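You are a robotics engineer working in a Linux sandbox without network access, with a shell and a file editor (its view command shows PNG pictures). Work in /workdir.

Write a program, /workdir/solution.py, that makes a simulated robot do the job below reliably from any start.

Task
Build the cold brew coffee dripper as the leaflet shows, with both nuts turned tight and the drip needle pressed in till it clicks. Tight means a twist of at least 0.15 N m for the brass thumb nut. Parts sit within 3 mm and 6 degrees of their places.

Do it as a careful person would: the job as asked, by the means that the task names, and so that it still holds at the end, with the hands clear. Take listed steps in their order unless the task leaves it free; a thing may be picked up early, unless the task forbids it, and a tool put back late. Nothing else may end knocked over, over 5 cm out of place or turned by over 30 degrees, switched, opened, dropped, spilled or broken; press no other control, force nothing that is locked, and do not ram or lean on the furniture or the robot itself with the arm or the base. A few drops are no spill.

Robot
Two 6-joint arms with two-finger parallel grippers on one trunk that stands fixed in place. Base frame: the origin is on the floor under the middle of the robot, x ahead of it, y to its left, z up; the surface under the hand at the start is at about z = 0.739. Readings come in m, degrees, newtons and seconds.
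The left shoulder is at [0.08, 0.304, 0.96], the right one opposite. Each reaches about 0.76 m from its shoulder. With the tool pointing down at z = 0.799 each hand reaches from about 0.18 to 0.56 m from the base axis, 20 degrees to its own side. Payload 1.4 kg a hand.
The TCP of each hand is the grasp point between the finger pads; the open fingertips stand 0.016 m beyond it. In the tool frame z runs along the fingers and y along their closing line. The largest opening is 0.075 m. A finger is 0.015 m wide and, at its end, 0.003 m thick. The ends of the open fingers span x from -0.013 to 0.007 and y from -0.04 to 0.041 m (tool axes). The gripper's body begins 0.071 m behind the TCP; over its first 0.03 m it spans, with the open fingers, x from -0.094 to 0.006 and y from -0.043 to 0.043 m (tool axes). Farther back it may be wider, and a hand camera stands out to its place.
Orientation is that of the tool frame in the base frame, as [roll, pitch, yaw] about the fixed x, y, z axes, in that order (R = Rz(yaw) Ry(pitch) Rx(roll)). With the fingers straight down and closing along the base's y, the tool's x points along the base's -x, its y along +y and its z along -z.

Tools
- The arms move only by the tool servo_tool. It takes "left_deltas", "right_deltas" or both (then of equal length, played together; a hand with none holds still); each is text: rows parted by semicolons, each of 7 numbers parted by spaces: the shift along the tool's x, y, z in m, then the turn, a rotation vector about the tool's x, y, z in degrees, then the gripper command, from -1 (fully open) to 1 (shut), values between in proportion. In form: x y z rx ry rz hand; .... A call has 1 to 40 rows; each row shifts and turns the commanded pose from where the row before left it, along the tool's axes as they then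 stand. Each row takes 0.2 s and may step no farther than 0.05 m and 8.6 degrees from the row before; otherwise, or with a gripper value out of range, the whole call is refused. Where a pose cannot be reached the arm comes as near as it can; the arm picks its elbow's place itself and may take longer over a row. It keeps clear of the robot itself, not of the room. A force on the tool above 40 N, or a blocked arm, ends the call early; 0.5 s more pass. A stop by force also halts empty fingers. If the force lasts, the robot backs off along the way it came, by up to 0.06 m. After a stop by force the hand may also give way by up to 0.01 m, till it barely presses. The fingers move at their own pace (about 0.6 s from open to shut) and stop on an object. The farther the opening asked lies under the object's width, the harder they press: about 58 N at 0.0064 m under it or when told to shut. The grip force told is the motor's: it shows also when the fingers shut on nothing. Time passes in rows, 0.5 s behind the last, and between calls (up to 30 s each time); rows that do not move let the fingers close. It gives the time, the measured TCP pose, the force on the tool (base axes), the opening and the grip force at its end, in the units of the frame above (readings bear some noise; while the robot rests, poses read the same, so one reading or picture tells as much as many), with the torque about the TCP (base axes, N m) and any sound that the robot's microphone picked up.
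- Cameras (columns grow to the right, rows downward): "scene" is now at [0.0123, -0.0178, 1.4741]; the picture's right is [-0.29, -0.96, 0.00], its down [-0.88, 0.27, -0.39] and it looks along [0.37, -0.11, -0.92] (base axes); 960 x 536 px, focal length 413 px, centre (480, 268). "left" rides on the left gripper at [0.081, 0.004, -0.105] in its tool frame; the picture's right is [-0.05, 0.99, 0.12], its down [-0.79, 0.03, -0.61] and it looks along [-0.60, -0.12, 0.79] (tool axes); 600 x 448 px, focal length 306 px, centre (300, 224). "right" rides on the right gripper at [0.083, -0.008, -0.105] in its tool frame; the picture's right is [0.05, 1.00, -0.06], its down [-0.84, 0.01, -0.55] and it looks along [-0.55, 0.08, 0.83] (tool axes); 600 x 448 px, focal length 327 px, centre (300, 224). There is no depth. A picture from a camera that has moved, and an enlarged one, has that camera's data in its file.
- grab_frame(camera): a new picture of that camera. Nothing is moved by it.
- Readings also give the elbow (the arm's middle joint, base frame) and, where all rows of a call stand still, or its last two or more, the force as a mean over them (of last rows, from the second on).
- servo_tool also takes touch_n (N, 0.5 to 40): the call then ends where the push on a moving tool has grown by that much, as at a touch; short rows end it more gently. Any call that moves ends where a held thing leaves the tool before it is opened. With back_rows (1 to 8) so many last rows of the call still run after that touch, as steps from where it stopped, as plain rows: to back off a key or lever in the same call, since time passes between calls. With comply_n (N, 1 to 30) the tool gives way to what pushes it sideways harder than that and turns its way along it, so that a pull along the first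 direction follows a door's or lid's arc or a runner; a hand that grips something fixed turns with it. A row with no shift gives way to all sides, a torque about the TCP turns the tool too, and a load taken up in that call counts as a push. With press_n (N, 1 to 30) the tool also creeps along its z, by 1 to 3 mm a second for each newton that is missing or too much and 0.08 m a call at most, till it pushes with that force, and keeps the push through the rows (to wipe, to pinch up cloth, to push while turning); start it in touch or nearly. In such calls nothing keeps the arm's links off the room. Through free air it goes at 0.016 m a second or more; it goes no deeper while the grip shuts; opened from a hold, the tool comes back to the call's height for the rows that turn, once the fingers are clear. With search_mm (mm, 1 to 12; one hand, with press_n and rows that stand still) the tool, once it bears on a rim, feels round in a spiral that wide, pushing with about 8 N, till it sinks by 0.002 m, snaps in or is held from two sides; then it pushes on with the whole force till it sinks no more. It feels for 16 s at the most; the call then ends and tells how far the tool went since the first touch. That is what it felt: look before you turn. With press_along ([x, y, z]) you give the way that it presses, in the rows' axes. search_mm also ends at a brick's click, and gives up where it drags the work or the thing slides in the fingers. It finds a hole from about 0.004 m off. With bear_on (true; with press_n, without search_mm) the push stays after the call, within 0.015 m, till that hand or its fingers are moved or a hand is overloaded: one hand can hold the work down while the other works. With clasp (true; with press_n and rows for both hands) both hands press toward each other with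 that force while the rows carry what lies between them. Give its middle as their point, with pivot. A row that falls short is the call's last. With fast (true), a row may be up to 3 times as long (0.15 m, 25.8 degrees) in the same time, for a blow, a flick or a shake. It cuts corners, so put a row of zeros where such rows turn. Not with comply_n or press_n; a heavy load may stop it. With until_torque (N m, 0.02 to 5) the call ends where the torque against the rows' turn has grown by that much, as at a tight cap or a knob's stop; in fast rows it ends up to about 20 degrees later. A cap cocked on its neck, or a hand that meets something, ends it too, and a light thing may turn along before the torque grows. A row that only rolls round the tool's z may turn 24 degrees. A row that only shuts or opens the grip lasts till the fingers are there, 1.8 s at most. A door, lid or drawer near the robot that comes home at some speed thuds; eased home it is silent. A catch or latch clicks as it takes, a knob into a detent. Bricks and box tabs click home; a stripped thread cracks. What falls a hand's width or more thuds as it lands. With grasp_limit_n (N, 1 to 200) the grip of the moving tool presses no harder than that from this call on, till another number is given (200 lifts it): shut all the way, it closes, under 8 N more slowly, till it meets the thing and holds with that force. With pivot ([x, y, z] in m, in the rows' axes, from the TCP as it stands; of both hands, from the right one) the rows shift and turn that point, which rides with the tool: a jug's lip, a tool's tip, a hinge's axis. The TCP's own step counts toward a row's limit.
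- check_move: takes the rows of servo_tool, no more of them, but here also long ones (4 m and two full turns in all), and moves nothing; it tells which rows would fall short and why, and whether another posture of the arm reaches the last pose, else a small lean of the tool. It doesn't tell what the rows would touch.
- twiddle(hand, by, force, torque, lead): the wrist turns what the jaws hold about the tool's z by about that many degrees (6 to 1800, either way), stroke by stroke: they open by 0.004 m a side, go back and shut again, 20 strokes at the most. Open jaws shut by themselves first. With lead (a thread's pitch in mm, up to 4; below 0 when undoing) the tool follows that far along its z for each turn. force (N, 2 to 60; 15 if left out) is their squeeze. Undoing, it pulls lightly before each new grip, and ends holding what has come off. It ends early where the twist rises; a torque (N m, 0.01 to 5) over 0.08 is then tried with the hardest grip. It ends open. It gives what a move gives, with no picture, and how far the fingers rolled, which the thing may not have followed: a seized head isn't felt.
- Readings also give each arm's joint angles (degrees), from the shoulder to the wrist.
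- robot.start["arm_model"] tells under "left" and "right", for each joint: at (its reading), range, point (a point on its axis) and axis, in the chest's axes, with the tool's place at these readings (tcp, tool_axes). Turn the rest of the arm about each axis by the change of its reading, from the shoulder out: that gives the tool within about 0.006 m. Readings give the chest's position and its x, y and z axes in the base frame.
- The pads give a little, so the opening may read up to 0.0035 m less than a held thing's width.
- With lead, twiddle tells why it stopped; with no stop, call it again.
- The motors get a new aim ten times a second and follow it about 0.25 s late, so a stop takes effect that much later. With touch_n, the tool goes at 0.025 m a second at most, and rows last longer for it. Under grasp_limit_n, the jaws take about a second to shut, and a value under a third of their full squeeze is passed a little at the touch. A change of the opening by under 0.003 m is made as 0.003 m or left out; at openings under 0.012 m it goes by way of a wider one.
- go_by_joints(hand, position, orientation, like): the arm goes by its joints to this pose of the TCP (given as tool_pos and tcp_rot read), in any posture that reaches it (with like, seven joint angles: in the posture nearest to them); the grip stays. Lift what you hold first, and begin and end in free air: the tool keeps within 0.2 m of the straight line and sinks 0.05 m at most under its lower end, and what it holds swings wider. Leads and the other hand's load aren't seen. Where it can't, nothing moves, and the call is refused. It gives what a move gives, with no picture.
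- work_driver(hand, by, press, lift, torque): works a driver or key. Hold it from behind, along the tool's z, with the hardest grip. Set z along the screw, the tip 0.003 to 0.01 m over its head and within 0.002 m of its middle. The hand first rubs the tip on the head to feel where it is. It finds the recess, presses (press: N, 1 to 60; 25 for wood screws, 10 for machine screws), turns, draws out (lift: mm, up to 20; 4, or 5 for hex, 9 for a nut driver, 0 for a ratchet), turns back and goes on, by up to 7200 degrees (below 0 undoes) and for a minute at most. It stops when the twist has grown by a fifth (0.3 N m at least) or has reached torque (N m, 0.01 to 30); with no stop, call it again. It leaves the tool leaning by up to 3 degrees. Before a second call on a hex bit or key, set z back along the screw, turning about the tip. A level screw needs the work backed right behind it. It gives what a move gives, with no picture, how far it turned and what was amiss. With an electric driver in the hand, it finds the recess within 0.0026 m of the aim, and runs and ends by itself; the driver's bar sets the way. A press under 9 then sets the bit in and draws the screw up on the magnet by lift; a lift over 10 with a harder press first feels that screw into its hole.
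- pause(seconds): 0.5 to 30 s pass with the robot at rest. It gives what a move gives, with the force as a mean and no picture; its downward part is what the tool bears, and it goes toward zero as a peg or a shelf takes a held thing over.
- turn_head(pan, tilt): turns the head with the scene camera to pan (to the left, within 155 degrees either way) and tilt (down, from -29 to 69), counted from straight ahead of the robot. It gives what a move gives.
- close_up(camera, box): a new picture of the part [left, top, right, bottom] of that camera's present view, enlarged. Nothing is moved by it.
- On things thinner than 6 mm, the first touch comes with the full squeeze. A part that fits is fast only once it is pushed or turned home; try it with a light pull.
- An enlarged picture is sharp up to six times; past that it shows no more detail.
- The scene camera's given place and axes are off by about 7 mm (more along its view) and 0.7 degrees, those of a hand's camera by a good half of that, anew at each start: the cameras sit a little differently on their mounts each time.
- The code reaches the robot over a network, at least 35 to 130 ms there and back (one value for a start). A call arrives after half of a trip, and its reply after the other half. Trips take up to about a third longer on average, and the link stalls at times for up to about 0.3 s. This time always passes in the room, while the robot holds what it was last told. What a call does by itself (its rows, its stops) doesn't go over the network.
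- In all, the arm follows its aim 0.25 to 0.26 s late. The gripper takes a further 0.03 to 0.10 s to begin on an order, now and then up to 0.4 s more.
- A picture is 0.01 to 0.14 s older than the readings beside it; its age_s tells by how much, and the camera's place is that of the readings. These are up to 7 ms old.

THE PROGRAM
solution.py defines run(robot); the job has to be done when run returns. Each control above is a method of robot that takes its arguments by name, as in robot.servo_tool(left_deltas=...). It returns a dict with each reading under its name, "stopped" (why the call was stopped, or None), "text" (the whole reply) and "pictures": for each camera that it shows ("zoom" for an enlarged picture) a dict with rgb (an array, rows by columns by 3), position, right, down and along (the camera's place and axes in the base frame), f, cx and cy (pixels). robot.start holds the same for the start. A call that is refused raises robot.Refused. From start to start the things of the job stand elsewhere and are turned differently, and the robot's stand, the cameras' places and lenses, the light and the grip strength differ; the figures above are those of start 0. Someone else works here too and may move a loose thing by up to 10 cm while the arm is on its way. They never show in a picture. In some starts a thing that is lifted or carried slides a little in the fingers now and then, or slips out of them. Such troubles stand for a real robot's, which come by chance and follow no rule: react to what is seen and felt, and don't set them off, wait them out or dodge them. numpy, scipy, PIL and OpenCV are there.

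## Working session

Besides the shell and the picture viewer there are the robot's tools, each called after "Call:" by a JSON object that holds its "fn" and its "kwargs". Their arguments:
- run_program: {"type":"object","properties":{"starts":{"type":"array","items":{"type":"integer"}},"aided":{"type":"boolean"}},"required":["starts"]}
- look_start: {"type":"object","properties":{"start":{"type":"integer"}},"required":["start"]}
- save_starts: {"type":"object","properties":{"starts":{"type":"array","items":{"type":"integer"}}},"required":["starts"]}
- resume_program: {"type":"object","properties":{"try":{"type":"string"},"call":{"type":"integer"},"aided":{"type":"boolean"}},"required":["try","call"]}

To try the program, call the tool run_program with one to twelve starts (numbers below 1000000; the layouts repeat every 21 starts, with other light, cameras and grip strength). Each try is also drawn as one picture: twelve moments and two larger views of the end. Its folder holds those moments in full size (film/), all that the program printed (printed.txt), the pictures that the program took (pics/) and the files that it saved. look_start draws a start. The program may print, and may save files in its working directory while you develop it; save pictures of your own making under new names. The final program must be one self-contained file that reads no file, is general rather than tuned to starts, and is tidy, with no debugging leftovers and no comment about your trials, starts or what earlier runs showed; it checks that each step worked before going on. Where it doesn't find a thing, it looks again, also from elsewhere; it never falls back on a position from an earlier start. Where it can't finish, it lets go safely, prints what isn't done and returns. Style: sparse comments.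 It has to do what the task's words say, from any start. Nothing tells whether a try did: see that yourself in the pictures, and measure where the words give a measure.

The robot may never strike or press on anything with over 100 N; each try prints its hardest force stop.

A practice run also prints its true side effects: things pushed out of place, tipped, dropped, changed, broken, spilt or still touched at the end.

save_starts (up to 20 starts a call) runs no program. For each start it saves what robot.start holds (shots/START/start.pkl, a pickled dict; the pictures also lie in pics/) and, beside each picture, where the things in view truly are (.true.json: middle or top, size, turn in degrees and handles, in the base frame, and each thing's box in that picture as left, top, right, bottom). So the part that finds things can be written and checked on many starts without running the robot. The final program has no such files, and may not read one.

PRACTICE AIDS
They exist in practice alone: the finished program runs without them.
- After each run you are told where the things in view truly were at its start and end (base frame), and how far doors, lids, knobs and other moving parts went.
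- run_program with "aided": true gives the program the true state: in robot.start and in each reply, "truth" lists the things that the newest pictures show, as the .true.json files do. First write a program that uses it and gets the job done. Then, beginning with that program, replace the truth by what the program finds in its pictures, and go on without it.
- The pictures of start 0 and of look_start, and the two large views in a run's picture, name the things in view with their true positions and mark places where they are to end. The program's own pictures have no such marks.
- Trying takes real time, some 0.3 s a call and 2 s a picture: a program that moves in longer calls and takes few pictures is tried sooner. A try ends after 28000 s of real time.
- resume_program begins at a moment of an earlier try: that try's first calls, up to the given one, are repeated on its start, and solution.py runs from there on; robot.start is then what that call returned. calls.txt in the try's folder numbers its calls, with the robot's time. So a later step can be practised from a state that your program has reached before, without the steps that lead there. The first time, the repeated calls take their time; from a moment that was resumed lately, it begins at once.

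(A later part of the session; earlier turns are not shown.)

```bash
cd /workdir && cat src/d_fit.py src/e_world.py
```

```text
from c_body import *


# ---------------------------------------------------------------- fitting shapes to pictures

OPPONENT = np.array([[0.3, 0.5, 0.2], [0.9, -0.9, 0.0], [0.35, 0.35, -0.7]], np.float32)


def sample(image, uv):
    uv = uv.astype(np.float32)
    return cv2.remap(image, uv[..., 0], uv[..., 1], cv2.INTER_LINEAR, borderMode=cv2.BORDER_REPLICATE)


def edge_strength(slope, light):
    contrast = (slope / (0.8 + 0.012 * light)) ** 2
    return contrast / (1 + contrast)


class Picture:
    def __init__(self, data, camera=None):
        self.camera = camera
        self.rgb = np.asarray(data['rgb'], np.uint8)
        self.f = float(data['f'])
        self.centre = np.array([data['cx'], data['cy']]) - 0.5
        self.size = np.array(self.rgb.shape[1::-1])
        U, _, V = np.linalg.svd(np.c_[data['right'], data['down'], data['along']])
        self.told = frame(data['position'], U @ V)

    def project(self, P):
        return self.centre + self.f * P[..., :2] / np.maximum(P[..., 2:], 1e-4)

    def ray(self, uv):
        xy = (np.asarray(uv, float) - self.centre) / self.f
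        return np.concatenate([xy, np.ones(xy.shape[:-1] + (1,))], -1)

    def shows(self, P, border=3):
        uv = self.project(P)
        return (P[..., 2] > 0.01) & np.all((uv > border) & (uv < self.size - 1 - border), -1)

    @cached_property
    def tones(self):
        return cv2.GaussianBlur(cv2.transform(self.rgb.astype(np.float32), OPPONENT), (0, 0), 0.6)

    @cached_property
    def hues(self):
        """Logarithms of brightness, redness and blueness at half size."""
        small = cv2.pyrDown(self.rgb).astype(np.float32)
        return cv2.transform(np.log(small + 8), np.array([[1 / 3, 1 / 3, 1 / 3], [1, -1, 0], [0, -1, 1]]))

    @cached_property
    def pyramid(self):
        """Edge strength in eight directions, max-pooled to five resolutions."""
        gx = cv2.Sobel(self.tones, -1, 1, 0, scale=0.125)
        gy = cv2.Sobel(self.tones, -1, 0, 1, scale=0.125)
        add = np.ones((1, 3))
        a = cv2.GaussianBlur(cv2.transform(gx * gx - gy * gy, add), (0, 0), 1.0)
        b = cv2.GaussianBlur(cv2.transform(2 * gx * gy, add), (0, 0), 1.0)
        power, angle = cv2.cartToPolar(a, b)
        crest = power / (cv2.dilate(power, np.ones((3, 3))) + 1e-6)
        strength = edge_strength(0.7 * np.sqrt(power), cv2.blur(self.tones[..., 0], (7, 7))) * crest
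        layers, levels = [], []
        for k in range(8):
            off = np.abs(np.abs(angle - np.float32(k * np.pi / 4)) - np.float32(np.pi))
            layers.append((255 * strength * np.clip((off - 2.1) / 0.5, 0, 1)).astype(np.uint8))
        for _ in range(5):
            levels.append(np.array([cv2.GaussianBlur(m, (3, 3), 0.7) for m in layers]))
            layers = [cv2.dilate(m, np.ones((3, 3)))[::2, ::2] for m in layers]
        return levels

    def strength(self, uv, normal, level):
        """Edge strength, from 0 to 1, across the normals at these pixels."""
        maps = self.pyramid[level]
        way = np.round(np.arctan2(normal[..., 1], normal[..., 0]) * 8 / np.pi).astype(int) % 8
        cell = (uv / 2 ** level + 0.5).astype(np.int32)
        u, v = np.clip(cell[..., 0], 0, maps.shape[2] - 1), np.clip(cell[..., 1], 0, maps.shape[1] - 1)
        return maps[way, v, u] * np.float32(1 / 255)

    def crossings(self, uv, normal, reach):
        """Offsets and strengths of the edges that cross each normal."""
        steps = np.arange(-reach - 2, reach + 3)
        line = uv[:, None] + steps[:, None] * normal[:, None]
        along = normal[:, None, ::-1] * (1, -1)
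        tones = sum(sample(self.tones, line + k * along) for k in (-3, -1.5, 0, 1.5, 3)) / 5
        slope = np.linalg.norm(tones[:, 2:] - tones[:, :-2], axis=2) / 2
        left, mid, right = slope[:, :-2], slope[:, 1:-1], slope[:, 2:]
        peak = (mid > left) & (mid >= right)
        fine = np.where(peak, 0.5 * (right - left) / (np.abs(2 * mid - left - right) + 1e-6), 0)
        return steps[2:-2] + fine, edge_strength(mid, tones[:, 2:-2, 0]) * peak


def stitch(whole, tiles):
    """One picture out of enlarged parts of the whole view, with that view's exposure."""
    f = tiles[0]['f']
    corners = [-f / t['f'] * np.array([t['cx'], t['cy']]) for t in tiles]
    origin = np.min(corners, 0)
    ends = [c - origin + f / t['f'] * np.array(t['rgb'].shape[1::-1]) for t, c in zip(tiles, corners)]
    rgb = np.zeros((*np.max(ends, 0).astype(int)[::-1], 3), np.uint8)
    for t, corner in zip(tiles, corners):
        part, shrink = np.asarray(t['rgb'], np.uint8), whole['f'] / t['f']
        u, v = np.maximum(corner * whole['f'] / f + (whole['cx'], whole['cy']), 0).round().astype(int)
        same = whole['rgb'][v:v + round(part.shape[0] * shrink), u:u + round(part.shape[1] * shrink)]
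        part = cv2.transform(part, np.diag(same.mean((0, 1)) / part.mean((0, 1))))
        cv2.warpAffine(part, np.c_[f / t['f'] * np.eye(2), corner - origin], rgb.shape[1::-1],
                       rgb, cv2.INTER_CUBIC, cv2.BORDER_TRANSPARENT)
    return dict(tiles[0], rgb=rgb, cx=-origin[0], cy=-origin[1])


def unhidden(P, blockers):
    """Which points the camera sees past the blockers, each a shape and the transform from the camera into it."""
    seen = np.ones(len(P), bool)
    for shape, back in blockers:
        if seen.any():
            seen[seen] = ~shape.hides(apply(back, P[seen]), back[:3, 3])
    return seen


class Trace:
    """The visible edge points of one shape in one picture."""

    def __init__(self, picture, view, index, shape, A, blockers):
        self.picture, self.view, self.index = picture, view, index
        edges = shape.edges(np.linalg.inv(A)[:3, 3])
        edges = edges[picture.shows(apply(A, edges[:, :3]))]
        self.edges = edges[unhidden(apply(A, edges[:, :3]), blockers)]
        self.points = np.c_[self.edges[:, :3], np.ones(len(self.edges))]
        self.support = np.zeros(len(self.edges))

    def place(self, A, slopes):
        P = self.points @ A[:3].T
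        self.depth = np.maximum(P[:, 2], 0.01)
        self.uv = self.picture.project(P)
        along = unit(self.picture.project(P + 1e-4 * self.edges[:, 3:] @ A[:3, :3].T) - self.uv)
        self.normal = along[:, ::-1] * (1, -1)
        dP = np.einsum('kij,nj->nik', slopes[:, :3], self.points)
        z = self.depth[:, None, None]
        self.motion = self.picture.f * (dP[:, :2] - P[:, :2, None] * dP[:, 2:] / z) / z
        self.across = np.einsum('ni,nik->nk', self.normal, self.motion)


class Fit:
    """Finds the parameters, each of unit variance about zero, that lay shapes' edges on those of pictures.

    views holds each picture with its blockers; model(x) gives for each the shapes' transforms into its camera.
    """

    def __init__(self, views, shapes, model, count):
        self.views, self.shapes, self.model, self.x = views, shapes, model, np.zeros(count)
        self.information = np.eye(count)
        self.slopes = (np.array([model(0.01 * e) for e in np.eye(count)]) - model(self.x)) * 100
        self.retrace()

    def retrace(self):
        self.traces = []
        for v, ((picture, blockers), places) in enumerate(zip(self.views, self.model(self.x))):
            blockers = list(zip(self.shapes, np.linalg.inv(places))) + blockers
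            traces = [Trace(picture, v, k, shape, places[k], blockers) for k, shape in enumerate(self.shapes)]
            self.traces += [t for t in traces if len(t.edges) > 3]
        self.place()

    def place(self):
        places = self.model(self.x)
        for t in self.traces:
            t.place(places[t.view, t.index], self.slopes[:, t.view, t.index])

    def search(self, rng, swarm=700, repeats=2):
        """Coarse-to-fine random search within the prior; it is linear, so it is repeated after a long step."""
        if not self.traces:
            return self
        thin = max(1, sum(len(t.uv) for t in self.traces) // 500)
        picks = [slice(None, None, min(thin, 1 + len(t.uv) // 60)) for t in self.traces]
        across = np.vstack([t.across[k] for t, k in zip(self.traces, picks)])
        gain, axes = np.linalg.eigh(across.T @ across / len(across))
        if gain.sum() < 1.5:
            return self
        top = int(np.clip(np.ceil(np.log2(np.sqrt(gain.sum()) / 3 + 1e-3)), 0, 4))
        X = 1.3 * rng.standard_normal((2 * swarm, len(self.x)))
        X[0] = self.x
        X = self.x + (X - self.x) @ (axes * (gain > 0.05)) @ axes.T
        for level in np.repeat(np.arange(top, -1, -1), 2):
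            score = -0.004 * len(across) * np.sum(X ** 2, 1)
            moves = (X - self.x).astype(np.float32)
            for t, k in zip(self.traces, picks):
                uv = np.tensordot(moves, t.motion[k].astype(np.float32), (1, 2)) + t.uv[k].astype(np.float32)
                score += t.picture.strength(uv, t.normal[k], level).sum(1)
            best = X[np.argsort(-score)[:swarm // 14]]
            spread = 0.7 * (gain > 0.05) / np.sqrt(1 + np.maximum(gain, 0) / 4.0 ** level)
            X = np.repeat(best, 13, 0)
            X = np.vstack([best, X + (rng.standard_normal(X.shape) * spread) @ axes.T])
        pixels, self.x = np.abs(across @ (best[0] - self.x)).mean(), best[0]
        self.retrace()
        return self.search(rng, swarm, repeats - 1) if repeats and pixels > 15 else self

    def refine(self, widths=(2.5, 1.8, 1.2, 0.9, 0.8)):
        """Gauss-Newton steps toward softly assigned edges, with a shrinking tolerance in pixels."""
        for width in widths:
            found = [t.picture.crossings(t.uv, t.normal, int(3 * width + 2)) for t in self.traces]
            step = np.zeros(len(self.x))
            for _ in range(4):
                H, g = np.eye(len(self.x)), -self.x
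                for t, (offset, strength) in zip(self.traces, found):
                    miss = offset - (t.across @ step)[:, None]
                    near = strength * np.exp(-0.5 * (miss / width) ** 2)
                    total = near.sum(1) + 1e-9
                    aim = (near * offset).sum(1) / total
                    weight = total / (total + 0.25) / (1.0 + (0.4 * MM * t.picture.f / t.depth) ** 2)
                    H = H + t.across.T @ (weight[:, None] * t.across)
                    g = g + t.across.T @ (weight * aim)
                    t.support = (strength * np.exp(-0.5 * (miss / 1.2) ** 2)).max(1)
                step = np.linalg.solve(H, g)
            self.x, self.information = self.x + step, H
            self.place()
        return self

    def support(self, index=None, view=None):
        """How much of the visible outline lies on edges, and how many points that is of."""
        parts = [t.support for t in self.traces if index in (None, t.index) and view in (None, t.view)]
        if not parts:
            return 0.0, 0
        points = np.concatenate(parts)
        return float(points.mean()), len(points)
from d_fit import *


# ---------------------------------------------------------------- what is believed about the robot and the things

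def spread(aside, up, tilt, turn):
    """Standard deviations of a pose, from mm and degrees."""
    return np.array([aside * MM, aside * MM, up * MM, tilt * DEG, tilt * DEG, turn * DEG])


class Belief:
    """One Gaussian over everything that is known only roughly."""

    def __init__(self):
        self.x, self.P = np.zeros(0), np.zeros((0, 0))

    def add(self, sigma, mean=0.0):
        k = len(self.x) + np.arange(len(sigma))
        self.x, self.P = np.r_[self.x, np.zeros(len(k)) + mean], np.pad(self.P, (0, len(k)))
        self.loosen(k, sigma)
        return k

    def loosen(self, k, sigma):
        self.P[k, k] += np.square(sigma)

    def fade(self, k, sigma, keep=0.0):
        self.x[k] *= keep
        self.P[k] *= keep
        self.P[:, k] *= keep
        self.loosen(k, np.sqrt(1 - keep ** 2) * sigma)

    def factor(self, k):
        """L such that x + L z, with z of unit variance, has the right spread in the entries k."""
        k = k[np.diag(self.P)[k] > 1e-14]
        sigma = np.sqrt(np.diag(self.P)[k])
        gain, axes = np.linalg.eigh(self.P[np.ix_(k, k)] / np.outer(sigma, sigma))
        live = gain > 1e-8
        return self.P[:, k] / sigma @ axes[:, live] / np.sqrt(gain[live])

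    def update(self, L, z, covariance):
        self.x = self.x + L @ z
        P = self.P - L @ (np.eye(len(z)) - covariance) @ L.T
        self.P = (P + P.T) / 2

    def slopes(self, function, L):
        return (np.array([function(self.x + 0.01 * way) for way in L.T]) - function(self.x)) * 100

    def impose(self, misses, entries):
        """Takes in that misses(x), which depends on these entries, is zero with unit variance."""
        L = self.factor(entries)
        slopes = self.slopes(misses, L)
        covariance = np.linalg.inv(np.eye(len(slopes)) + slopes @ slopes.T)
        self.update(L, -covariance @ slopes @ misses(self.x), covariance)

    def tie(self, k, function, entries):
        """Has the so far independent entries k change as function(x), which depends on these other entries, does."""
        L = self.factor(entries)
        self.P -= L @ L.T
        L[k] = self.slopes(function, L).T
        self.P += L @ L.T


class Limb:
    """An arm's readings and how its true pose differs from them."""

    PLAY = np.array([0.1, 0.1, 0.1, 0.14, 0.12, 0.15]) * DEG
    BACKLASH = np.array([0.11, 0.05, 0.05, 0.05, 0.07, 0.06]) * DEG
    berth = 8 * MM

    def __init__(self, belief, name, start):
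        self.belief, self.name = belief, name
        self.footing = belief.add(np.array([40, 6, 8, 0.3, 0.6, 1]) * spread(1, 1, 1, 1), (0, 0, 0, 0, -1.2 * DEG, 0))
        self.offsets = belief.add(np.array([1, 0.8, 1, 4.2, 3, 3]) * DEG)
        self.sag = belief.add(np.array([0, 0.6, 1.3, 2.5, 2, 0]) * DEG, np.array([0, 1.2, -0.6, 7, 13, 0]) * DEG)
        self.play = belief.add(self.PLAY)
        self.entries = np.r_[self.footing, self.offsets, self.sag, self.play]
        self.q, self.slack = None, np.zeros(6)
        self.take_readings(start)
        belief.impose(lambda x: self.error_ahead(x).ravel() / (2 * MM), self.entries)
        self.mount = inv(self.read) @ Picture(start['pictures'][name]).told

    def take_readings(self, reply):
        self.told = [reply[self.name + key] for key in ('_tool_pos', '_tcp_rot', '_joint angles')]
        roll, pitch, yaw = np.radians(self.told[1])
        self.read = frame(self.told[0], rz(yaw) @ ry(pitch) @ rx(roll))
        self.gap, self.squeeze = (float(reply[self.name + key]) for key in ('_finger_gap', '_grip_force'))
        self.force, self.torque = (np.array(reply[self.name + key], float) for key in ('_contact_force', '_ft_torque'))
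        q = inverse(self.name, self.read)
        if self.q is not None:
            moved = np.abs(q - self.q).sum()
            self.belief.fade(self.play, self.PLAY, np.exp(-moved / 2 - min(0.2, 30 * moved)))
            self.slack = np.clip(self.slack - (q - self.q), -self.BACKLASH, self.BACKLASH)
        self.q, self.levers = q, self.levers_at(q)

    def levers_at(self, q):
        """For these readings, the lever of the hand's weight on each joint and how the joints make up for the footing."""
        T, points, axes = chain(self.name, q + self.belief.x[self.offsets])
        weight = (T @ (-0.044, 0, -0.11, 1))[..., None, :3]
        J = np.concatenate([np.cross(axes, shoulder(self.name) - points), axes], -1)
        return np.cross(weight - points, axes)[..., 2], np.linalg.solve(J @ np.swapaxes(J, -1, -2) + 1e-4 * np.eye(6), J)

    def error(self, levers, x=None):
        x = self.belief.x if x is None else x
        footing = levers[1] @ x[self.footing]
        footing /= np.maximum(1, np.linalg.norm(footing, axis=-1, keepdims=True) / 0.2)
        return x[self.offsets] + x[self.play] + x[self.sag] * levers[0] + footing + self.slack

    def error_ahead(self, x):
        """How far the TCP is misread straight ahead of the shoulder, where the readings are calibrated."""
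        T = frame([(ahead, shoulder(self.name)[1], z) for ahead in (0.3, 0.4) for z in (0.78, 0.96)], TOOL_DOWN)
        q = self.posture(T)
        return (self.tool(q + self.error(self.levers_at(q), x)) - T)[:, :3, 3]

    def angles(self, x=None):
        return self.q + self.error(self.levers, x)

    def pose(self, x=None):
        return self.tool(self.angles(x))

    def tool(self, q):
        return forward(self.name, q)

    def posture(self, T):
        return inverse(self.name, T)

    def angles_to_read(self, q, rounds=5):
        read = q - self.belief.x[self.offsets]
        for _ in range(rounds):
            read = q - self.error(self.levers_at(np.maximum(read, JOINT_LOW + 3 * DEG)))
        return read

    def leeway(self, q):
        return np.minimum(leeway(self.angles_to_read(q, 1)), leeway(q, 2 * DEG))

    def self_gap(self, q):
        """How much nearer the robot, which goes by its readings, lets the hand come to the trunk and the upper arm."""
        T, points, _ = chain(self.name, self.angles_to_read(q, 1))
        lift, elbow = points[..., 1, :], points[..., 2, :]
        limb = np.concatenate([np.linspace(lift - 0.06 * UP, lift, 3), np.linspace(lift, elbow, 12)])
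        balls = moved_balls(T, np.vstack([hand_balls(round(OPEN / MM)), self.camera_balls]))
        gaps, near = np.ones(balls.shape[:-1]), balls[..., 0] < 0.23
        gaps[near] = TRUNK.distance(balls[near][:, :3]) - balls[near][:, 3]
        return np.minimum(gaps.min(-1), np.linalg.norm(limb - balls[..., -1, :3], axis=-1).min(0) - 0.052) - self.berth

    def way(self, a, b):
        return norm((a - b) * (0.4, 0.35, 0.3, 0.15, 0.15, 0.1))

    def subdivide(self, path, step, turn):
        """Postures along a joint path, at most this far apart at the tool."""
        postures = [path[:1]]
        for a, b in zip(path, path[1:]):
            T = forward(self.name, np.linspace(a, b, 9))
            strides = np.max([gap_between(A, B) for A, B in zip(T, T[1:])], 0) / (step, turn)
            postures.append(np.linspace(a, b, 2 + int(8 * strides.max()))[1:])
        return np.vstack(postures)

    def balls(self, q=None, gap=None, load=np.zeros((0, 4))):
        T, points, axes = chain(self.name, self.angles() if q is None else q)
        gap = self.gap if gap is None else gap
        carried = np.vstack([hand_balls(round(gap / MM)), self.camera_balls, load])
        return np.concatenate([moved_balls(T, carried), link_balls(points, axes)], -2)

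    @cached_property
    def camera_balls(self):
        return camera_balls(self.mount)

    def blockers(self, own_camera):
        T = self.pose()
        shapes = [(FINGERS[side], T @ frame((0, side * self.gap / 2, 0))) for side in FINGERS] + [(CARRIAGE, T)]
        if not own_camera:
            shapes.append((Shape(Balls(self.balls()[len(hand_balls(0)) - 5:] + (0, 0, 0, 0.004))), np.eye(4)))
        return shapes


class Thing:
    """Lies on the table, rests on another thing or is held by an arm, unless it is lost."""

    def __init__(self, world, kind):
        self.world, self.kind, self.shape = world, kind, SHAPES[kind]
        self.own = world.belief.add(np.zeros(6))
        self.parent = self.local = self.last = None
        self.pivot, self.astray = np.eye(4), False

    def lose(self):
        self.last = self.last if self.lost else self.pose()
        self.parent, self.local, self.astray = None, None, True

    @property
    def lost(self):
        return self.local is None or (isinstance(self.parent, Thing) and self.parent.lost)

    def put(self, parent, local, sigma, pivot=np.eye(4)):
        """On another thing, local is given at nominal size. The spread applies about the pivot."""
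        self.parent, self.local, self.pivot = parent, local, pivot
        self.world.belief.fade(self.own, sigma)

    def lay(self, T, sigma):
        """Has it lie by itself at this pose; the spread applies in level axes."""
        self.put(None, raised(T, -self.world.table), sigma, frame(self.shape.middle * (T[2, 2] < 0.5), T[:3, :3].T))

    def loosen(self, sigma):
        self.world.belief.loosen(self.own, sigma)

    def nominal(self, x=None):
        x = self.world.belief.x if x is None else x
        local = self.local
        if isinstance(self.parent, Thing):
            local = frame(local[:3, 3] * x[SCALE], local[:3, :3])
        return (self.parent.pose(x) if self.parent else frame((0, 0, x[TABLE]))) @ local

    def pose(self, x=None):
        x = self.world.belief.x if x is None else x
        return self.nominal(x) @ self.pivot @ twist(x[self.own]) @ inv(self.pivot)

    def place(self, x=None):
        """Like pose, with the size in it."""
        return self.pose(x) @ scaled(self.world.size_of(self.kind, x))

    @property
    def entries(self):
        return np.r_[self.own, self.parent.entries if self.parent else TABLE]

    @property
    def position(self):
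        return self.pose()[:3, 3]

    @property
    def middle(self):
        return apply(self.place(), self.shape.middle)

    @property
    def corners(self):
        return apply(self.place(), self.shape.corners)

    @property
    def fallen(self):
        return tilt_of(self.pose()) > 50 * DEG

    @property
    def held(self):
        return isinstance(self.parent, Limb)


SCALE, TABLE = 0, 1
KINDS = ['base', 'cup', 'beaker', 'funnel', 'long', 'long', 'shelf', 'shelf', 'amber', 'filter', 'dish', 'short',
         'short', 'nut', 'nut', 'flask', 'needle', 'lid', 'rack', 'rest', 'leaflet']
FITTINGS = ('rack', 'rest', 'leaflet')
JITTER = spread(0.15, 0.3, 0.01, 0.05)


class World:
    def __init__(self, start, limb=Limb):
        self.belief = Belief()
        self.belief.add([0.05], 1.0)
        self.belief.add([0.008], 0.741)
        self.mounts = {'scene': self.belief.add(spread(4.5, 10, 0.45, 0.45))}
        self.mounts.update({name: self.belief.add(spread(2.5, 5.6, 0.25, 0.25)) for name in SIDE})
        self.arms = {name: limb(self.belief, name, start) for name in SIDE}
        self.things = [Thing(self, kind) for kind in KINDS]
        self.rng = np.random.default_rng(0)
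        self.table_edges, self.own_sizes = None, {'leaflet': 1.0, 'rest': 1.0}

    def inside_table(self, P):
        return -np.max(P[..., :2] @ self.table_edges[:, :2].T + self.table_edges[:, 2], -1)

    @property
    def scale(self):
        return self.belief.x[SCALE]

    @property
    def table(self):
        return self.belief.x[TABLE]

    def size_of(self, kind, x=None):
        return self.own_sizes.get(kind, (self.belief.x if x is None else x)[SCALE])

    def all(self, *kinds):
        return [t for t in self.things if t.kind in kinds]

    def one(self, kind):
        return self.all(kind)[0]

    def known(self, but=()):
        return [t for t in self.things if not t.lost and t not in but]

    def loose(self):
        return [t for t in self.known() if t.parent is None]

    def camera(self, picture, x=None):
        x = self.belief.x if x is None else x
        T = picture.told @ twist(x[self.mounts[picture.camera]])
        arm = self.arms.get(picture.camera)
        return arm.pose(x) @ inv(arm.read) @ T if arm else T

    def bearing_on(self, picture):
        """The entries of the belief that bear on all that a picture shows."""
        arm = self.arms.get(picture.camera)
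        return np.array([SCALE, TABLE, *self.mounts[picture.camera], *(arm.entries if arm else ())])

    def blockers(self, picture, but=(), x=None):
        """Whatever can hide something, each with the transform from the camera to it."""
        C, present = self.camera(picture, x), self.camera(picture)
        limbs = [pair for arm in self.arms.values() for pair in arm.blockers(arm.name == picture.camera)]
        return [(t.shape, np.linalg.inv(t.place(x)) @ C) for t in self.known(but)] + [(s, inv(T) @ present) for s, T in limbs]

    def fit(self, pictures, things):
        """Fits the things to the pictures; the belief stays as it is till the fit is accepted."""
        entries = [t.entries for t in things] + [self.bearing_on(p) for p in pictures]
        L = self.belief.factor(np.unique(np.concatenate(entries)))
        mean, count = self.belief.x.copy(), L.shape[1]

        def model(z):
            x = mean + L @ z[:count]
            places = np.array([t.place(x) for t in things]) @ scaled(1 + 0.003 * z[count])
            jitters = z[count + 1:].reshape(-1, 6) * JITTER
            return np.array([inv(self.camera(p, x) @ twist(j)) @ places for p, j in zip(pictures, jitters)])

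        views = [(p, self.blockers(p, things)) for p in pictures]
        fit = Fit(views, [t.shape for t in things], model, count + 1 + 6 * len(pictures))
        fit.factor = L
        fit.search(self.rng)
        fit.views = [(p, self.blockers(p, things, self.outcome(fit))) for p in pictures]
        fit.retrace()
        return fit.refine()

    def outcome(self, fit):
        return self.belief.x + fit.factor @ fit.x[:fit.factor.shape[1]]

    def accept(self, fit):
        count = fit.factor.shape[1]
        self.belief.update(fit.factor, fit.x[:count], np.linalg.inv(fit.information)[:count, :count])

    def fit_fingers(self, picture):
        """Finds how a hand's camera sits from the fingers in its picture."""
        arm, mount = self.arms[picture.camera], self.mounts[picture.camera]
        L, mean = self.belief.factor(mount), self.belief.x.copy()

        def model(z):
            seat = inv(arm.read) @ picture.told @ twist((mean + L @ z[:6])[mount])
            return np.array([[inv(seat @ twist(z[6:] * spread(0.3, 0.3, 0.1, 0.1)))]])

        fits = [Fit([(picture, [])], [finger_outline(arm.name, arm.gap)], model, 12).search(self.rng).refine((3, 2, 1.5, 1))
                for _ in range(2)]
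        fit = max(fits, key=Fit.support)
        fit.factor = L
        if fit.support()[0] > 0.6:
            self.accept(fit)
            arm.mount = inv(arm.read) @ picture.told @ twist(self.belief.x[mount])
            return True
        return False
```

```bash
cd /workdir && cat src/f_find.py src/i_sight.py
```

```text
from e_world import *


# ---------------------------------------------------------------- finding things

WORK_AREA = np.array([(0.16, -0.85), (0.86, 0.85)])
SYMMETRY = {'base': np.pi, 'shelf': np.pi, 'rack': np.pi, 'rest': np.pi, 'long': np.pi / 2, 'short': np.pi / 2,
            'leaflet': 2 * np.pi}
# Brightness, redness and blueness, as logarithms, and how far they stray.
WALNUT = ((4.13, 0.36, -0.42), (0.33, 0.07, 0.14))
BRASS = ((4.5, 0.33, -0.88), (0.33, 0.1, 0.25))
PINE = ((4.75, 0.2, -0.31), (0.4, 0.07, 0.11))
HUES = {
    'base': ((4.23, 0.0, 0.01), (0.25, 0.06, 0.08)), 'dish': ((3.75, 0.03, -0.02), (0.45, 0.09, 0.1)),
    'cup': ((4.3, 0.28, -0.39), (0.6, 0.08, 0.14)), 'beaker': ((4.97, 0.03, -0.2), (0.22, 0.055, 0.08)),
    'funnel': ((4.95, 0.04, -0.06), (0.5, 0.06, 0.08)), 'filter': ((4.88, 0.04, -0.05), (0.28, 0.06, 0.08)),
    'amber': ((4.53, 0.44, -0.64), (0.26, 0.12, 0.33)), 'flask': ((4.75, -0.1, 0.01), (0.24, 0.1, 0.12)),
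    'shelf': ((4.36, 0.31, -0.32), (0.22, 0.07, 0.11)), 'lid': ((4.38, 0.32, -0.29), (0.26, 0.07, 0.11)),
    'leaflet': ((5.2, 0.05, -0.08), (0.35, 0.06, 0.08)),
    'long': WALNUT, 'short': WALNUT, 'nut': BRASS, 'needle': BRASS, 'rack': PINE, 'rest': PINE,
}
TABLE_HUE, TABLE_STRAY = (5.07, 0.155, -0.27), (0.25, 0.03, 0.05)
# The share of the table's departure from its usual colour that is due to light and camera.
CAST = (0.7, 0.55, 0.35)
# Where parts are stored, and how many mm their foot is over the table there.
STORED = {'long': ('rack', 6), 'short': ('rack', 18.8), 'needle': ('rack', 4.7), 'shelf': ('rest', 16)}
SEARCH_ORDER = ('base', 'leaflet', 'shelf', 'long', 'short', 'rack', 'rest', 'needle', 'lid', 'dish', 'cup', 'funnel',
                'amber', 'flask', 'filter', 'nut', 'beaker')
GLASS = ('beaker', 'amber', 'flask')
CLARITY = {'beaker': 0.75, 'amber': 0.72, 'flask': 0.75, 'funnel': 0.8, 'dish': 0.88}
LEAST_MARK = {'beaker': 0.85, 'flask': 0.88, 'amber': 0.9, 'rest': 0.7, 'rack': 0.85}


def grid_over(area, step):
    x, y = np.meshgrid(*[np.arange(a, b + step / 2, step) for a, b in np.transpose(area)])
    return np.c_[x.ravel(), y.ravel(), np.zeros(x.size)]


def around(p, reach):
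    return np.array([p[:2] - reach, p[:2] + reach])


def evenly(rows, count):
    return rows[np.linspace(0, len(rows) - 1, min(count, len(rows))).astype(int)]


def turns(stance, period, step):
    return [frame(R=rz(a)) @ stance for a in np.linspace(0, period, int(np.ceil(period / step)), endpoint=False)]


def best_run(rows):
    """The sum, row, start and end of the stretch that adds up to most."""
    sums = rows.cumsum(1)
    gains = sums - np.minimum.accumulate(sums, 1)
    row, end = np.unravel_index(gains.argmax(), gains.shape)
    return gains[row, end], row, sums[row, :end + 1].argmin(), end


def toppled(kind, size):
    """The ways in which a part can lie on its side."""
    shape, stances = SHAPES[kind], []
    hull = ConvexHull(shape.corners[:, ::2].round(5))
    for (nx, nz, offset), ends in zip(hull.equations, hull.points[hull.simplices, 1]):
        if nx > 0.9 and np.ptp(ends) > 10 * MM and abs(shape.skin[:, 2].mean() - ends.mean()) < np.ptp(ends) / 2 + 4 * MM:
            R = ry(np.arctan2(nx, -nz))
            stances.append(frame(-size * (R @ shape.middle * (1, 1, 0) + UP * offset), R))
    return stances if shape.height > shape.radius else []


class Finder:
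    """Searches one picture for things on the table."""

    def __init__(self, world, picture):
        self.world, self.picture, self.maps, self.lenient = world, picture, {}, False
        if world.table_edges is None:
            self.find_table()
        ground = self.table_hues()
        self.bare = self.density(picture.hues - ground, (0, 0, 0), TABLE_STRAY)
        glare = np.clip((ground[..., :1] - 5.25) / 0.15, 0, 1) * np.float32((0, 1, 1))
        self.hues = picture.hues - np.float32(CAST) * (1 - glare) * (ground - np.float32(TABLE_HUE))

    def find_table(self):
        """Its sides and far edge are the straight lines across which the picture darkens most."""
        back, found = inv(self.world.camera(self.picture)), []
        for yaw in np.arange(-14, 14.1, 0.5) * DEG:
            total, edges = 0.0, []
            for turn, stretch in ((np.pi / 2, (-0.7, -0.3)), (-np.pi / 2, (0.3, 0.7)), (0, (-0.5, 0.5))):
                out, far = heading(yaw + turn), np.arange(0.35 if turn else 0.85, 1.1, 0.004)
                P = far[:, None, None] * out + np.linspace(*stretch, 40)[:, None] * np.cross(UP, out) + UP * self.world.table
                light = self.lookup(self.picture.hues, apply(back, P))[..., 0]
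                drop = np.clip(light[:-3] - light[3:], -0.6, 0.6).mean(1)
                total += drop.max()
                edges.append((*out[:2], -far[np.argmax(drop) + 1]))
            found.append((total, edges))
        self.world.table_edges = np.array(max(found)[1])

    def table_hues(self):
        """The table's own colour, which changes smoothly over the picture."""
        world, picture = self.world, self.picture
        hues = cv2.resize(picture.hues, (96, 48), interpolation=cv2.INTER_AREA)
        u, v = np.meshgrid(np.arange(96) + 0.5, np.arange(48) + 0.5)
        rays, C = picture.ray(np.c_[u.ravel() / 96, v.ravel() / 48] * picture.size), world.camera(picture)
        P = rays * ((world.table - C[2, 3]) / np.minimum(rays @ C[2, :3], -1e-3))[:, None]
        spots = apply(C, P)
        free = (world.inside_table(spots) > 0.015) & (spots[:, 0] > 0.2) & unhidden(P, world.blockers(picture))
        free = free.reshape(48, 96) | (free.sum() < 30)
        middle = smooth = np.median(hues[free], 0)
        for wide in (2.0, 1.0, 0.6):
            weight = free * np.exp(-0.5 * np.sum(((hues - smooth) / TABLE_STRAY / wide) ** 2, 2))
            blurred = cv2.GaussianBlur(np.dstack([(hues - middle) * weight[..., None], weight]), (0, 0), 6)
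            smooth = middle + blurred[..., :3] / (blurred[..., 3:] + 1e-4)
        return cv2.resize(smooth.astype(np.float32), picture.hues.shape[1::-1])

    def lookup(self, image, P):
        cell = (self.picture.project(P) / 2 + 0.5).astype(np.int32)
        return image[np.clip(cell[..., 1], 0, image.shape[0] - 1), np.clip(cell[..., 0], 0, image.shape[1] - 1)]

    @staticmethod
    def density(hues, hue, stray):
        off = cv2.transform(hues, np.c_[np.eye(3), -np.array(hue)] / np.array(stray)[:, None])
        return np.exp(cv2.transform(off * off, np.full((1, 3), -0.5)))

    def likeness(self, kind):
        if kind not in self.maps:
            own = self.density(self.hues, *HUES[kind])
            self.maps[kind] = own / (own + 3 * self.bare + 0.03)
        return self.maps[kind]

    def uncovered(self, thing):
        """Where in the picture no other known thing and no arm lies."""
        world, picture = self.world, self.picture
        back, free = inv(world.camera(picture)), np.ones(picture.hues.shape[:2], np.uint8)
        for other in world.known([thing]):
            for piece in other.shape.pieces if other.kind != STORED.get(thing.kind, '-')[0] else ():
                corners = apply(back @ other.place(), piece.corners)
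                if corners[:, 2].min() > 0.02:
                    hull = cv2.convexHull((picture.project(corners) / 2).round().astype(np.int32))
                    cv2.polylines(cv2.fillConvexPoly(free, hull, 0), [hull], True, 0, 2)
        for ball in moved_balls(back, np.vstack([arm.balls() for arm in world.arms.values()])):
            if ball[2] > 2.5 * ball[3]:
                cv2.circle(free, (picture.project(ball[:3]) / 2).astype(int).tolist(), int(0.6 * picture.f * ball[3] / ball[2]), 0, -1)
        return free.astype(bool)

    def candidates(self, thing, stances, area, step):
        """Poses at which colours and edges roughly agree with the thing, the best first."""
        world, picture, shape = self.world, self.picture, thing.shape
        C = world.camera(picture)
        back, size = inv(C), scaled(world.size_of(thing.kind))
        likeness = (self.likeness(thing.kind) - 0.25 * (HUES[thing.kind] is not PINE)) * self.free
        spots = grid_over(area, step) + UP * world.table
        spots = spots[world.inside_table(spots) > 0.005]
        probes = evenly(shape.middle + 0.85 * (shape.skin - shape.middle), 24)
        seen = apply(back, spots).astype(np.float32)
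        rows = []
        for s, stance in enumerate(stances):
            offsets = (apply(stance @ size, probes) @ back[:3, :3].T).astype(np.float32)
            k = np.flatnonzero(picture.shows(seen + back[:3, :3] @ stance[:3, 3]))
            k = k[self.lookup(likeness, seen[k, None] + offsets[2::4]).mean(1) > 0]
            tint = self.lookup(likeness, seen[k, None] + offsets).mean(1)
            rows.append(np.c_[k, np.full(len(k), s), tint][tint > 0.02])
        rows = np.vstack(rows)
        rows = rows[np.argsort(-rows[:, 2])[:12000]]
        k, s = rows[:, :2].astype(int).T
        cells = np.unique(np.c_[s, np.round(spots[k, :2] / 0.12)], axis=0, return_inverse=True)[1].ravel()
        scores = 0.3 * rows[:, 2]
        for cell in np.unique(cells):
            members = np.flatnonzero(cells == cell)
            stance, at = stances[s[members[0]]] @ size, seen[k[members]]
            eye = apply(np.linalg.inv(shifted(stance, spots[k[members]].mean(0))), C[:3, 3])
            edges = evenly(shape.edges(eye), 170)
            edges = edges[~shape.hides(edges[:, :3], eye)]
            offsets = apply(stance, edges[:, :3]) @ back[:3, :3].T
            P = at.mean(0) + offsets
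            along = picture.project(P + 1e-4 * edges[:, 3:] @ (back @ stance)[:3, :3].T) - picture.project(P)
            level = int(np.clip(np.round(np.log2(0.6 * step * picture.f / at[0, 2])), 0, 4))
            P = at[:, None] + offsets.astype(np.float32)
            strength = picture.strength(picture.project(P), along[:, ::-1] * (1, -1), level) - 0.2
            shown = picture.shows(P) * self.lookup(self.free, P) / max(len(edges), 1)
            scores[members] = (scores[members] + np.sum(strength * shown, 1)) / (0.4 + 0.6 * shown.sum(1))
        middles = spots[k] + np.array([apply(T @ size, shape.middle) for T in stances])[s]
        while len(scores) and scores.max() > 0:
            best = np.argmax(scores)
            yield shifted(stances[s[best]], spots[k[best]])
            scores[np.linalg.norm(middles - middles[best], axis=1) < max(2.5 * step, min(0.6 * shape.radius, 0.018))] = -1

    def upright(self, kind, stored=False):
        stance = frame(UP * STORED[kind][1] * MM * (1 if kind == 'shelf' else self.world.scale)) if stored else frame()
        return turns(stance, SYMMETRY[kind], 7 * MM / (SHAPES[kind].radius + 0.015)) if kind in SYMMETRY else [stance]

    def lying(self, thing):
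        stances = toppled(thing.kind, self.world.scale) if thing.astray else []
        return [turns(T, 2 * np.pi, 7 * MM / (thing.shape.reach + 0.015)) for T in stances]

    def mark(self, thing):
        """Fits the thing. Its mark counts edges and colour where nothing else explains them."""
        fit = self.world.fit([self.picture], [thing])
        A = fit.model(fit.x)[0, 0]
        support = np.concatenate([[]] + [t.support[self.lookup(self.free, apply(A, t.edges[:, :3]))] for t in fit.traces])
        P = apply(A, thing.shape.middle + 0.9 * (evenly(thing.shape.skin, 150) - thing.shape.middle))
        shown = self.picture.shows(P) & self.lookup(self.free, P)
        tint = 0.6 if HUES[thing.kind] is PINE else self.lookup(self.likeness(thing.kind), P[shown]).sum() / (shown.sum() + 1)
        fit.marks = support.sum() / (len(support) + 1e-9), shown.mean(), tint  # DEV
        fit.shown = shown.mean()
        return support.sum() / (len(support) + 6) + 0.5 * min(tint, 0.7) - 0.6 * max(0, 0.45 - fit.shown), fit

    def lay(self, thing, T, sigma):
        """Lays the thing so that it keeps its place in the picture, whatever is learnt about the camera later."""
        def place(x):
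            moved = world.camera(self.picture, x) @ back
            eye, spot = apply(moved, [camera[:3, 3], middle])
            spot += (spot - eye) * (middle[2] + x[TABLE] - world.table - spot[2]) / (spot - eye)[2]
            return np.r_[spot[:2], yaw_of(moved)]

        thing.lay(T, sigma)
        world, camera, middle = self.world, self.world.camera(self.picture), thing.middle
        back = inv(camera)
        world.belief.tie(thing.own[[0, 1, 5]], place, world.bearing_on(self.picture))

    def readings(self, thing, T, sigma):
        """The poses for which a rough match at T may stand, each with its spread and its handicap."""
        world, lying = self.world, T[2, 2] < 0.5
        if thing.kind in ('long', 'short') and not lying:
            rack, ray = world.one('rack'), apply(T, thing.shape.middle) - world.camera(self.picture)[:3, 3]
            for height in (STORED[thing.kind][1] * MM * world.scale, 0):
                T = shifted(T, ray * (world.table + height - T[2, 3]) / ray[2])
                in_rack = rack.lost or rack.shape.distance(apply(inv(rack.pose()), [T[:3, 3]]))[0] < 0.01
                yield T, sigma, 0.08 * (in_rack != bool(height))
        else:
            yield T, sigma, 0.03 * lying
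        if thing.kind == 'shelf' or lying:
            yield T, sigma + spread(2, 3, 6, 0), 0.04 + 0.06 * lying

    def rate(self, thing, T, sigma, handicap):
        self.lay(thing, T, sigma)
        mark, fit = self.mark(thing)
        return mark - handicap, fit, T, sigma

    def find(self, thing, *families, area=WORK_AREA, step=4 * MM):
        """Lays the thing where and in the stance in which the picture shows it best and gives its mark, or has it lost."""
        thing.local, self.free = None, self.uncovered(thing)
        rated, least = [(0.0, None, None, None)], LEAST_MARK.get(thing.kind, 1.0) - 0.12 * self.lenient
        for stances in families:
            sigma = spread(0.6 * step / MM, 0.8 if thing.kind == 'shelf' else 0.2, 2 * (thing.kind == 'needle'), 4 * (len(stances) > 1))
            for k, T in zip(range(10 if self.lenient else 4), self.candidates(thing, stances, area, step)):
                rated += [self.rate(thing, *reading) for reading in self.readings(thing, T, sigma)]
                if k and max(r[0] for r in rated) > least + 0.1:
                    break
            if max(r[0] for r in rated) > least + 0.1 * thing.astray:
                break
        mark, fit, T, sigma = max(rated, key=lambda r: r[0])
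        note('find', thing.kind, *['%.2f (%.2f %.2f %.2f) %s%s' % (m, *f.marks, (P[:2, 3] * 1000).round(), ' lying' * bool(P[2, 2] < .5)) for m, f, P, _ in sorted(rated[1:], key=lambda r: -r[0])[:4]])  # DEV
        thing.marks = (mark, *fit.marks) if fit else (0, 0, 0, 0)  # DEV
        if mark < least:
            thing.local = None
            return 0
        self.lay(thing, T, sigma)
        if thing.kind in FITTINGS:
            T = self.world.camera(self.picture) @ fit.model(fit.x)[0, 0]
            self.lay(thing, frame((*T[:2, 3], self.world.table), rz(yaw_of(T))), spread(2, 0, 0, 1))
        else:
            self.world.accept(fit)
        return mark

    def find_leaflet(self, leaflet):
        """Its foot is the straight line where paper begins, and it reaches as far aside as the paper over that line."""
        world, back, found = self.world, inv(self.world.camera(self.picture)), []
        aside, far = np.arange(-0.7, 0.7, 0.005)[:, None], np.arange(0.45, 1, 0.003)[:, None, None]
        for yaw in np.arange(-30, 30.1, 0.5) * DEG:
            P = far * heading(yaw) + aside * heading(yaw + np.pi / 2) + UP * world.table
            paper = self.lookup(self.likeness('leaflet'), apply(back, P))
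            onset = (paper[3:-1] + paper[4:] - paper[:-4] - paper[1:-3]) / 2 * (world.inside_table(P[2:-2]) > 0.04)
            gain, row, _, _ = best_run(onset - 0.2)
            found.append((gain, yaw, P[row + 2]))
        gain, yaw, foot = max(found)
        sheet = foot + np.linspace(0.01, 0.16, 30)[:, None, None] * (rz(yaw) @ ry(30 * DEG) @ UP)
        paper = np.percentile(self.lookup(self.likeness('leaflet'), apply(back, sheet)), [70], axis=0)
        _, _, a, b = best_run(paper - 0.45)
        if gain > 20:
            world.own_sizes['leaflet'] = np.clip(norm(foot[b] - foot[a]) / 0.44, 0.85, 1.15)
            self.lay(leaflet, frame((foot[a] + foot[b]) / 2, rz(yaw)), np.zeros(6))

    def find_base(self, base):
        """The base also tells the size of all parts. If it was moved, it keeps its ends."""
        first = np.eye(4) if base.last is None else frame(R=rz(yaw_of(base.last) - np.pi / 2))
        if self.find(base, [first @ T for T in self.upright('base')], step=8 * MM):
            self.world.accept(self.world.fit([self.picture], [base]))

    def stored(self, *kinds):
        """Where loose things of these kinds stand off the table."""
        spots = [t.position for t in self.world.loose() if t.kind in kinds and t.pose()[2, 2] > 0.5]
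        return np.array([p * (1, 1, 0) for p in spots if p[2] > self.world.table + 3 * MM])

    def find_rack(self, rack):
        spots = self.stored('long', 'short')
        if len(spots) > 1:
            way = np.linalg.svd(spots - spots.mean(0))[2][0]
            stances = [frame(R=rz(np.arctan2(way[1], way[0]) + a * DEG)) for a in (-1, 1)]
            self.find(rack, stances, area=around(spots.mean(0), 0.05))
        elif rack.last is not None:
            self.find(rack, self.upright('rack'), area=around(rack.last[:3, 3], 0.12), step=6 * MM)

    def find_rest(self, rest):
        def mark_at(size):
            self.world.own_sizes['rest'] = size
            return self.find(rest, self.upright('rest'), area=around(spots.mean(0), 0.09))

        spots = self.stored('shelf')
        if len(spots):
            mark_at(max((0.95, 1.0, 1.05), key=mark_at))

    def find_needle(self, needle):
        rack = self.world.one('rack')
        if rack.lost or not self.find(needle, self.upright('needle', True), area=around(rack.position, 0.12), step=2 * MM):
            self.find(needle, *self.lying(needle), step=3 * MM)

    def find_shelf(self, shelf):
        if self.lenient:
            askew = [frame(UP * 0.011, rx(a * DEG)) for a in (-18, 0, 18)]
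            self.find(shelf, [T for stance in askew for T in turns(stance, np.pi, 5 * DEG)], step=6 * MM)
        else:
            self.find_part(shelf)

    def find_part(self, thing):
        families = [self.upright(thing.kind, stored) for stored in dict.fromkeys([thing.kind in STORED, False])]
        self.find(thing, *families, *self.lying(thing))

    def find_lost(self, lenient=False, kinds=SEARCH_ORDER):
        self.lenient = lenient
        for thing in sorted(self.world.all(*kinds), key=lambda t: SEARCH_ORDER.index(t.kind)):
            if thing.local is None:
                getattr(self, 'find_' + thing.kind, self.find_part)(thing)

    def review(self):
        """Looks for what is lost and for what no longer shows where it was."""
        gone = []
        for thing in [t for t in self.world.loose() if t.kind != 'leaflet']:
            self.free = self.uncovered(thing)
            mark, fit = self.mark(thing)
            note('review', thing.kind, mark, fit.shown)  # DEV
            gone += [thing] * bool(fit.shown > 0.5 and mark < LEAST_MARK.get(thing.kind, 1.0) - 0.2)
        for thing in gone:
            thing.lose()
        self.find_lost()
        for thing in gone:
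            if thing.lost:
                thing.lay(thing.last, spread(2, 0, 0, 1))
from h_arm import *


# ---------------------------------------------------------------- looking

LOOKOUTS = np.array([(4, 7, 91, 81, 0, -9), (-8, -10, 107, 66, -12, -35), (-22, 49, 27, 72, 0, 0), (-46, 1, 97, 78, 3, 41)])


class Observer:
    """Keeps the world's belief in step with what the cameras show."""

    def __init__(self, robot):
        self.robot, self.world = robot, World(robot.start, Arm)
        self.arms = list(self.world.arms.values())
        self.views = {name: Picture(data, name) for name, data in robot.start['pictures'].items()}
        self.heard, self.setbacks = '', 0
        for arm in self.arms:
            arm.connect(self.call)

    def call(self, tool, **arguments):
        try:
            reply = getattr(self.robot, tool)(**arguments)
        except self.robot.Refused as refusal:
            raise Setback(f'the robot refused {tool}: {refusal}') from refusal
        self.heard += str(reply.get('heard', ''))
        if 'left_tool_pos' in reply:
            for arm in self.arms:
                arm.take_readings(reply)
        if tool == 'servo_tool' and (reply['stopped'] or 'out of reach' in reply['text']):
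            for arm in self.arms:
                arm.berth += 5 * MM * (f'{arm.name} hand out of reach' in reply['text'])
                arm.stay()
            raise Stopped(reply['stopped'] or 'the arm fell short')
        return reply

    def whole(self, camera):
        self.raw = self.call('grab_frame', camera=camera)['pictures'][camera]
        self.views[camera] = Picture(self.raw, camera)
        return self.views[camera]

    def close_up(self, camera, points):
        """An enlarged picture of these points."""
        view, arm = self.views[camera], self.world.arms.get(camera)
        P = apply(inv(arm.pose() @ arm.mount if arm else self.world.camera(view)), points)
        uv = np.clip(view.project(P), 0, view.size)
        half = view.size / 2 * np.clip(np.max((np.ptp(uv, axis=0) + 30) / view.size), 0.4 if arm else 0.2, 1)
        if half[0] > 0.42 * view.size[0]:
            return self.whole(camera)
        middle = np.clip((uv.min(0) + uv.max(0)) / 2, half, view.size - half)
        box = [float(value) for value in (*(middle - half), *(middle + half))]
        return Picture(self.call('close_up', camera=camera, box=box)['pictures']['zoom'], camera)

    def mosaic(self):
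        """The whole table, from enlarged parts of the scene camera's view."""
        view = self.whole('scene')
        near = view.project(apply(inv(view.told), (0.16, 0, self.world.table)))[1]
        half, tiles = view.size / 6, []
        for row in (1, 2.85):
            for column in (-1.88, 0, 1.88):
                middle = np.clip((view.size[0] / 2 + column * half[0], near - row * half[1]), half, view.size - half)
                box = [float(value) for value in (*(middle - half), *(middle + half))]
                tiles.append(self.call('close_up', camera='scene', box=box)['pictures']['zoom'])
        return Picture(stitch(self.raw, tiles), 'scene')

    def pictures(self, arm, points):
        """Close-ups from the arm's camera and, unless the points are hidden from it, from the scene camera."""
        scene = self.views['scene']
        seen = unhidden(apply(inv(self.world.camera(scene)), evenly(points, 60)), self.world.blockers(scene, self.world.things))
        return [self.close_up(camera, points) for camera in (arm.name, 'scene')[:1 + (seen.mean() > 0.1)]]

    def sight(self, pictures, things, *doubts, least=0.55, toll=0.03):
        """Fits the things to the pictures; each doubt tells how far some things may have shifted."""
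        world, tried = self.world, []
        before = world.belief.P.copy()
        for k, doubt in enumerate(({}, *doubts)):
            world.belief.P = before.copy()
            for thing, sigma in doubt.items():
                thing.loosen(sigma)
            fit = world.fit(pictures, things)
            expected = 8 + sum(len(t.support) * CLARITY.get(things[t.index].kind, 1) for t in fit.traces)
            tried.append((np.prod(fit.support()) / expected - toll * k, fit, world.belief.P))
            if tried[-1][0] > 0.74 - 0.08 * k and fit.x @ fit.x < 12 + 20 * k:
                break
        mark, fit, world.belief.P = max(tried, key=lambda row: row[0])
        import dev; dev.sighted(self, pictures, things, tried, fit)  # DEV
        if mark < least - 0.03 * min(self.setbacks, 5):
            world.belief.P = before
            return False
        world.accept(fit)
        return True

    def go(self, arm, goal, opening=None):
        """Takes the arm to a posture, round whatever is in the way."""
        gap = arm.gap if opening is None else max(arm.gap, opening)
        load = np.zeros((0, 4))
        if arm.load:
            load = with_radii(apply(inv(arm.pose()) @ arm.load.place(), evenly(arm.load.shape.skin, 90)), 1 * MM)
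        path = Room(self.world, arm).route(arm.aim, goal, gap, load)
        if path is None:
            raise Setback('there is no free way for the arm')
        arm.opening = arm.opening if opening is None else opening
        arm.travel(path)

    def park(self, *arms):
        for arm in arms:
            if np.abs(arm.aim - arm.parked).max() > 0.2:
                self.go(arm, arm.parked, None if arm.load else OPEN)

    def look_around(self, arm, stray=0):
        """Looks over the table from several postures, which also tells the arm's joint errors."""
        world, side = self.world, SIDE[arm.name]
        for q in LOOKOUTS * (side, 1, 1, 1, 1, side):
            q = (q + world.rng.normal(0, stray, 6) * (1, 0, 0, 0, 0, 1) - world.rng.uniform(0, stray) * np.eye(6)[3]) * DEG
            if arm.leeway(q) < 0 or Room(world, arm).clearance(q, OPEN) < 0.025:
                continue
            self.go(arm, q)
            picture = self.whole(arm.name)
            back = inv(world.camera(picture))
            seen = [t for t in world.known() if t.kind not in (*FITTINGS, *GLASS) and picture.shows(apply(back, t.middle), 25)]
            seen = sorted(seen, key=lambda t: -t.shape.reach / norm(apply(back, t.middle)))[:8]
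            if seen:
                self.sight([picture], seen, {}, {})
            if len(world.known()) < len(world.things):
                Finder(world, picture).find_lost()
        self.park(arm)

    def survey(self):
        world = self.world
        for arm in self.arms:
            world.fit_fingers(self.views[arm.name])
            arm.travel([arm.aim, arm.parked])
        self.call('turn_head', pan=0, tilt=56)
        self.call('pause', seconds=0.5)
        finder = Finder(world, self.mosaic())
        finder.find_lost()
        for arm in self.arms:
            self.look_around(arm)
        finder.find_lost(lenient=True)
        unseen = [t for t in world.things if t.lost and t.kind not in FITTINGS]
        for thing in unseen:
            thing.lose()
        if unseen:
            self.search()
        world.belief.loosen(SCALE, 0.008)

    def search(self):
        """Looks over the table from the head and, while a part is missing, with the hands' cameras."""
        def missing():
            return {t.kind for t in self.world.things if t.lost and t.astray}

        self.park(*self.arms)
        finder = Finder(self.world, self.mosaic())
        finder.review()
        for arm in self.arms:
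            if missing() and not arm.load:
                self.look_around(arm, min(6 * self.setbacks + 4, 22))
        finder.find_lost(lenient=True, kinds=missing())
```

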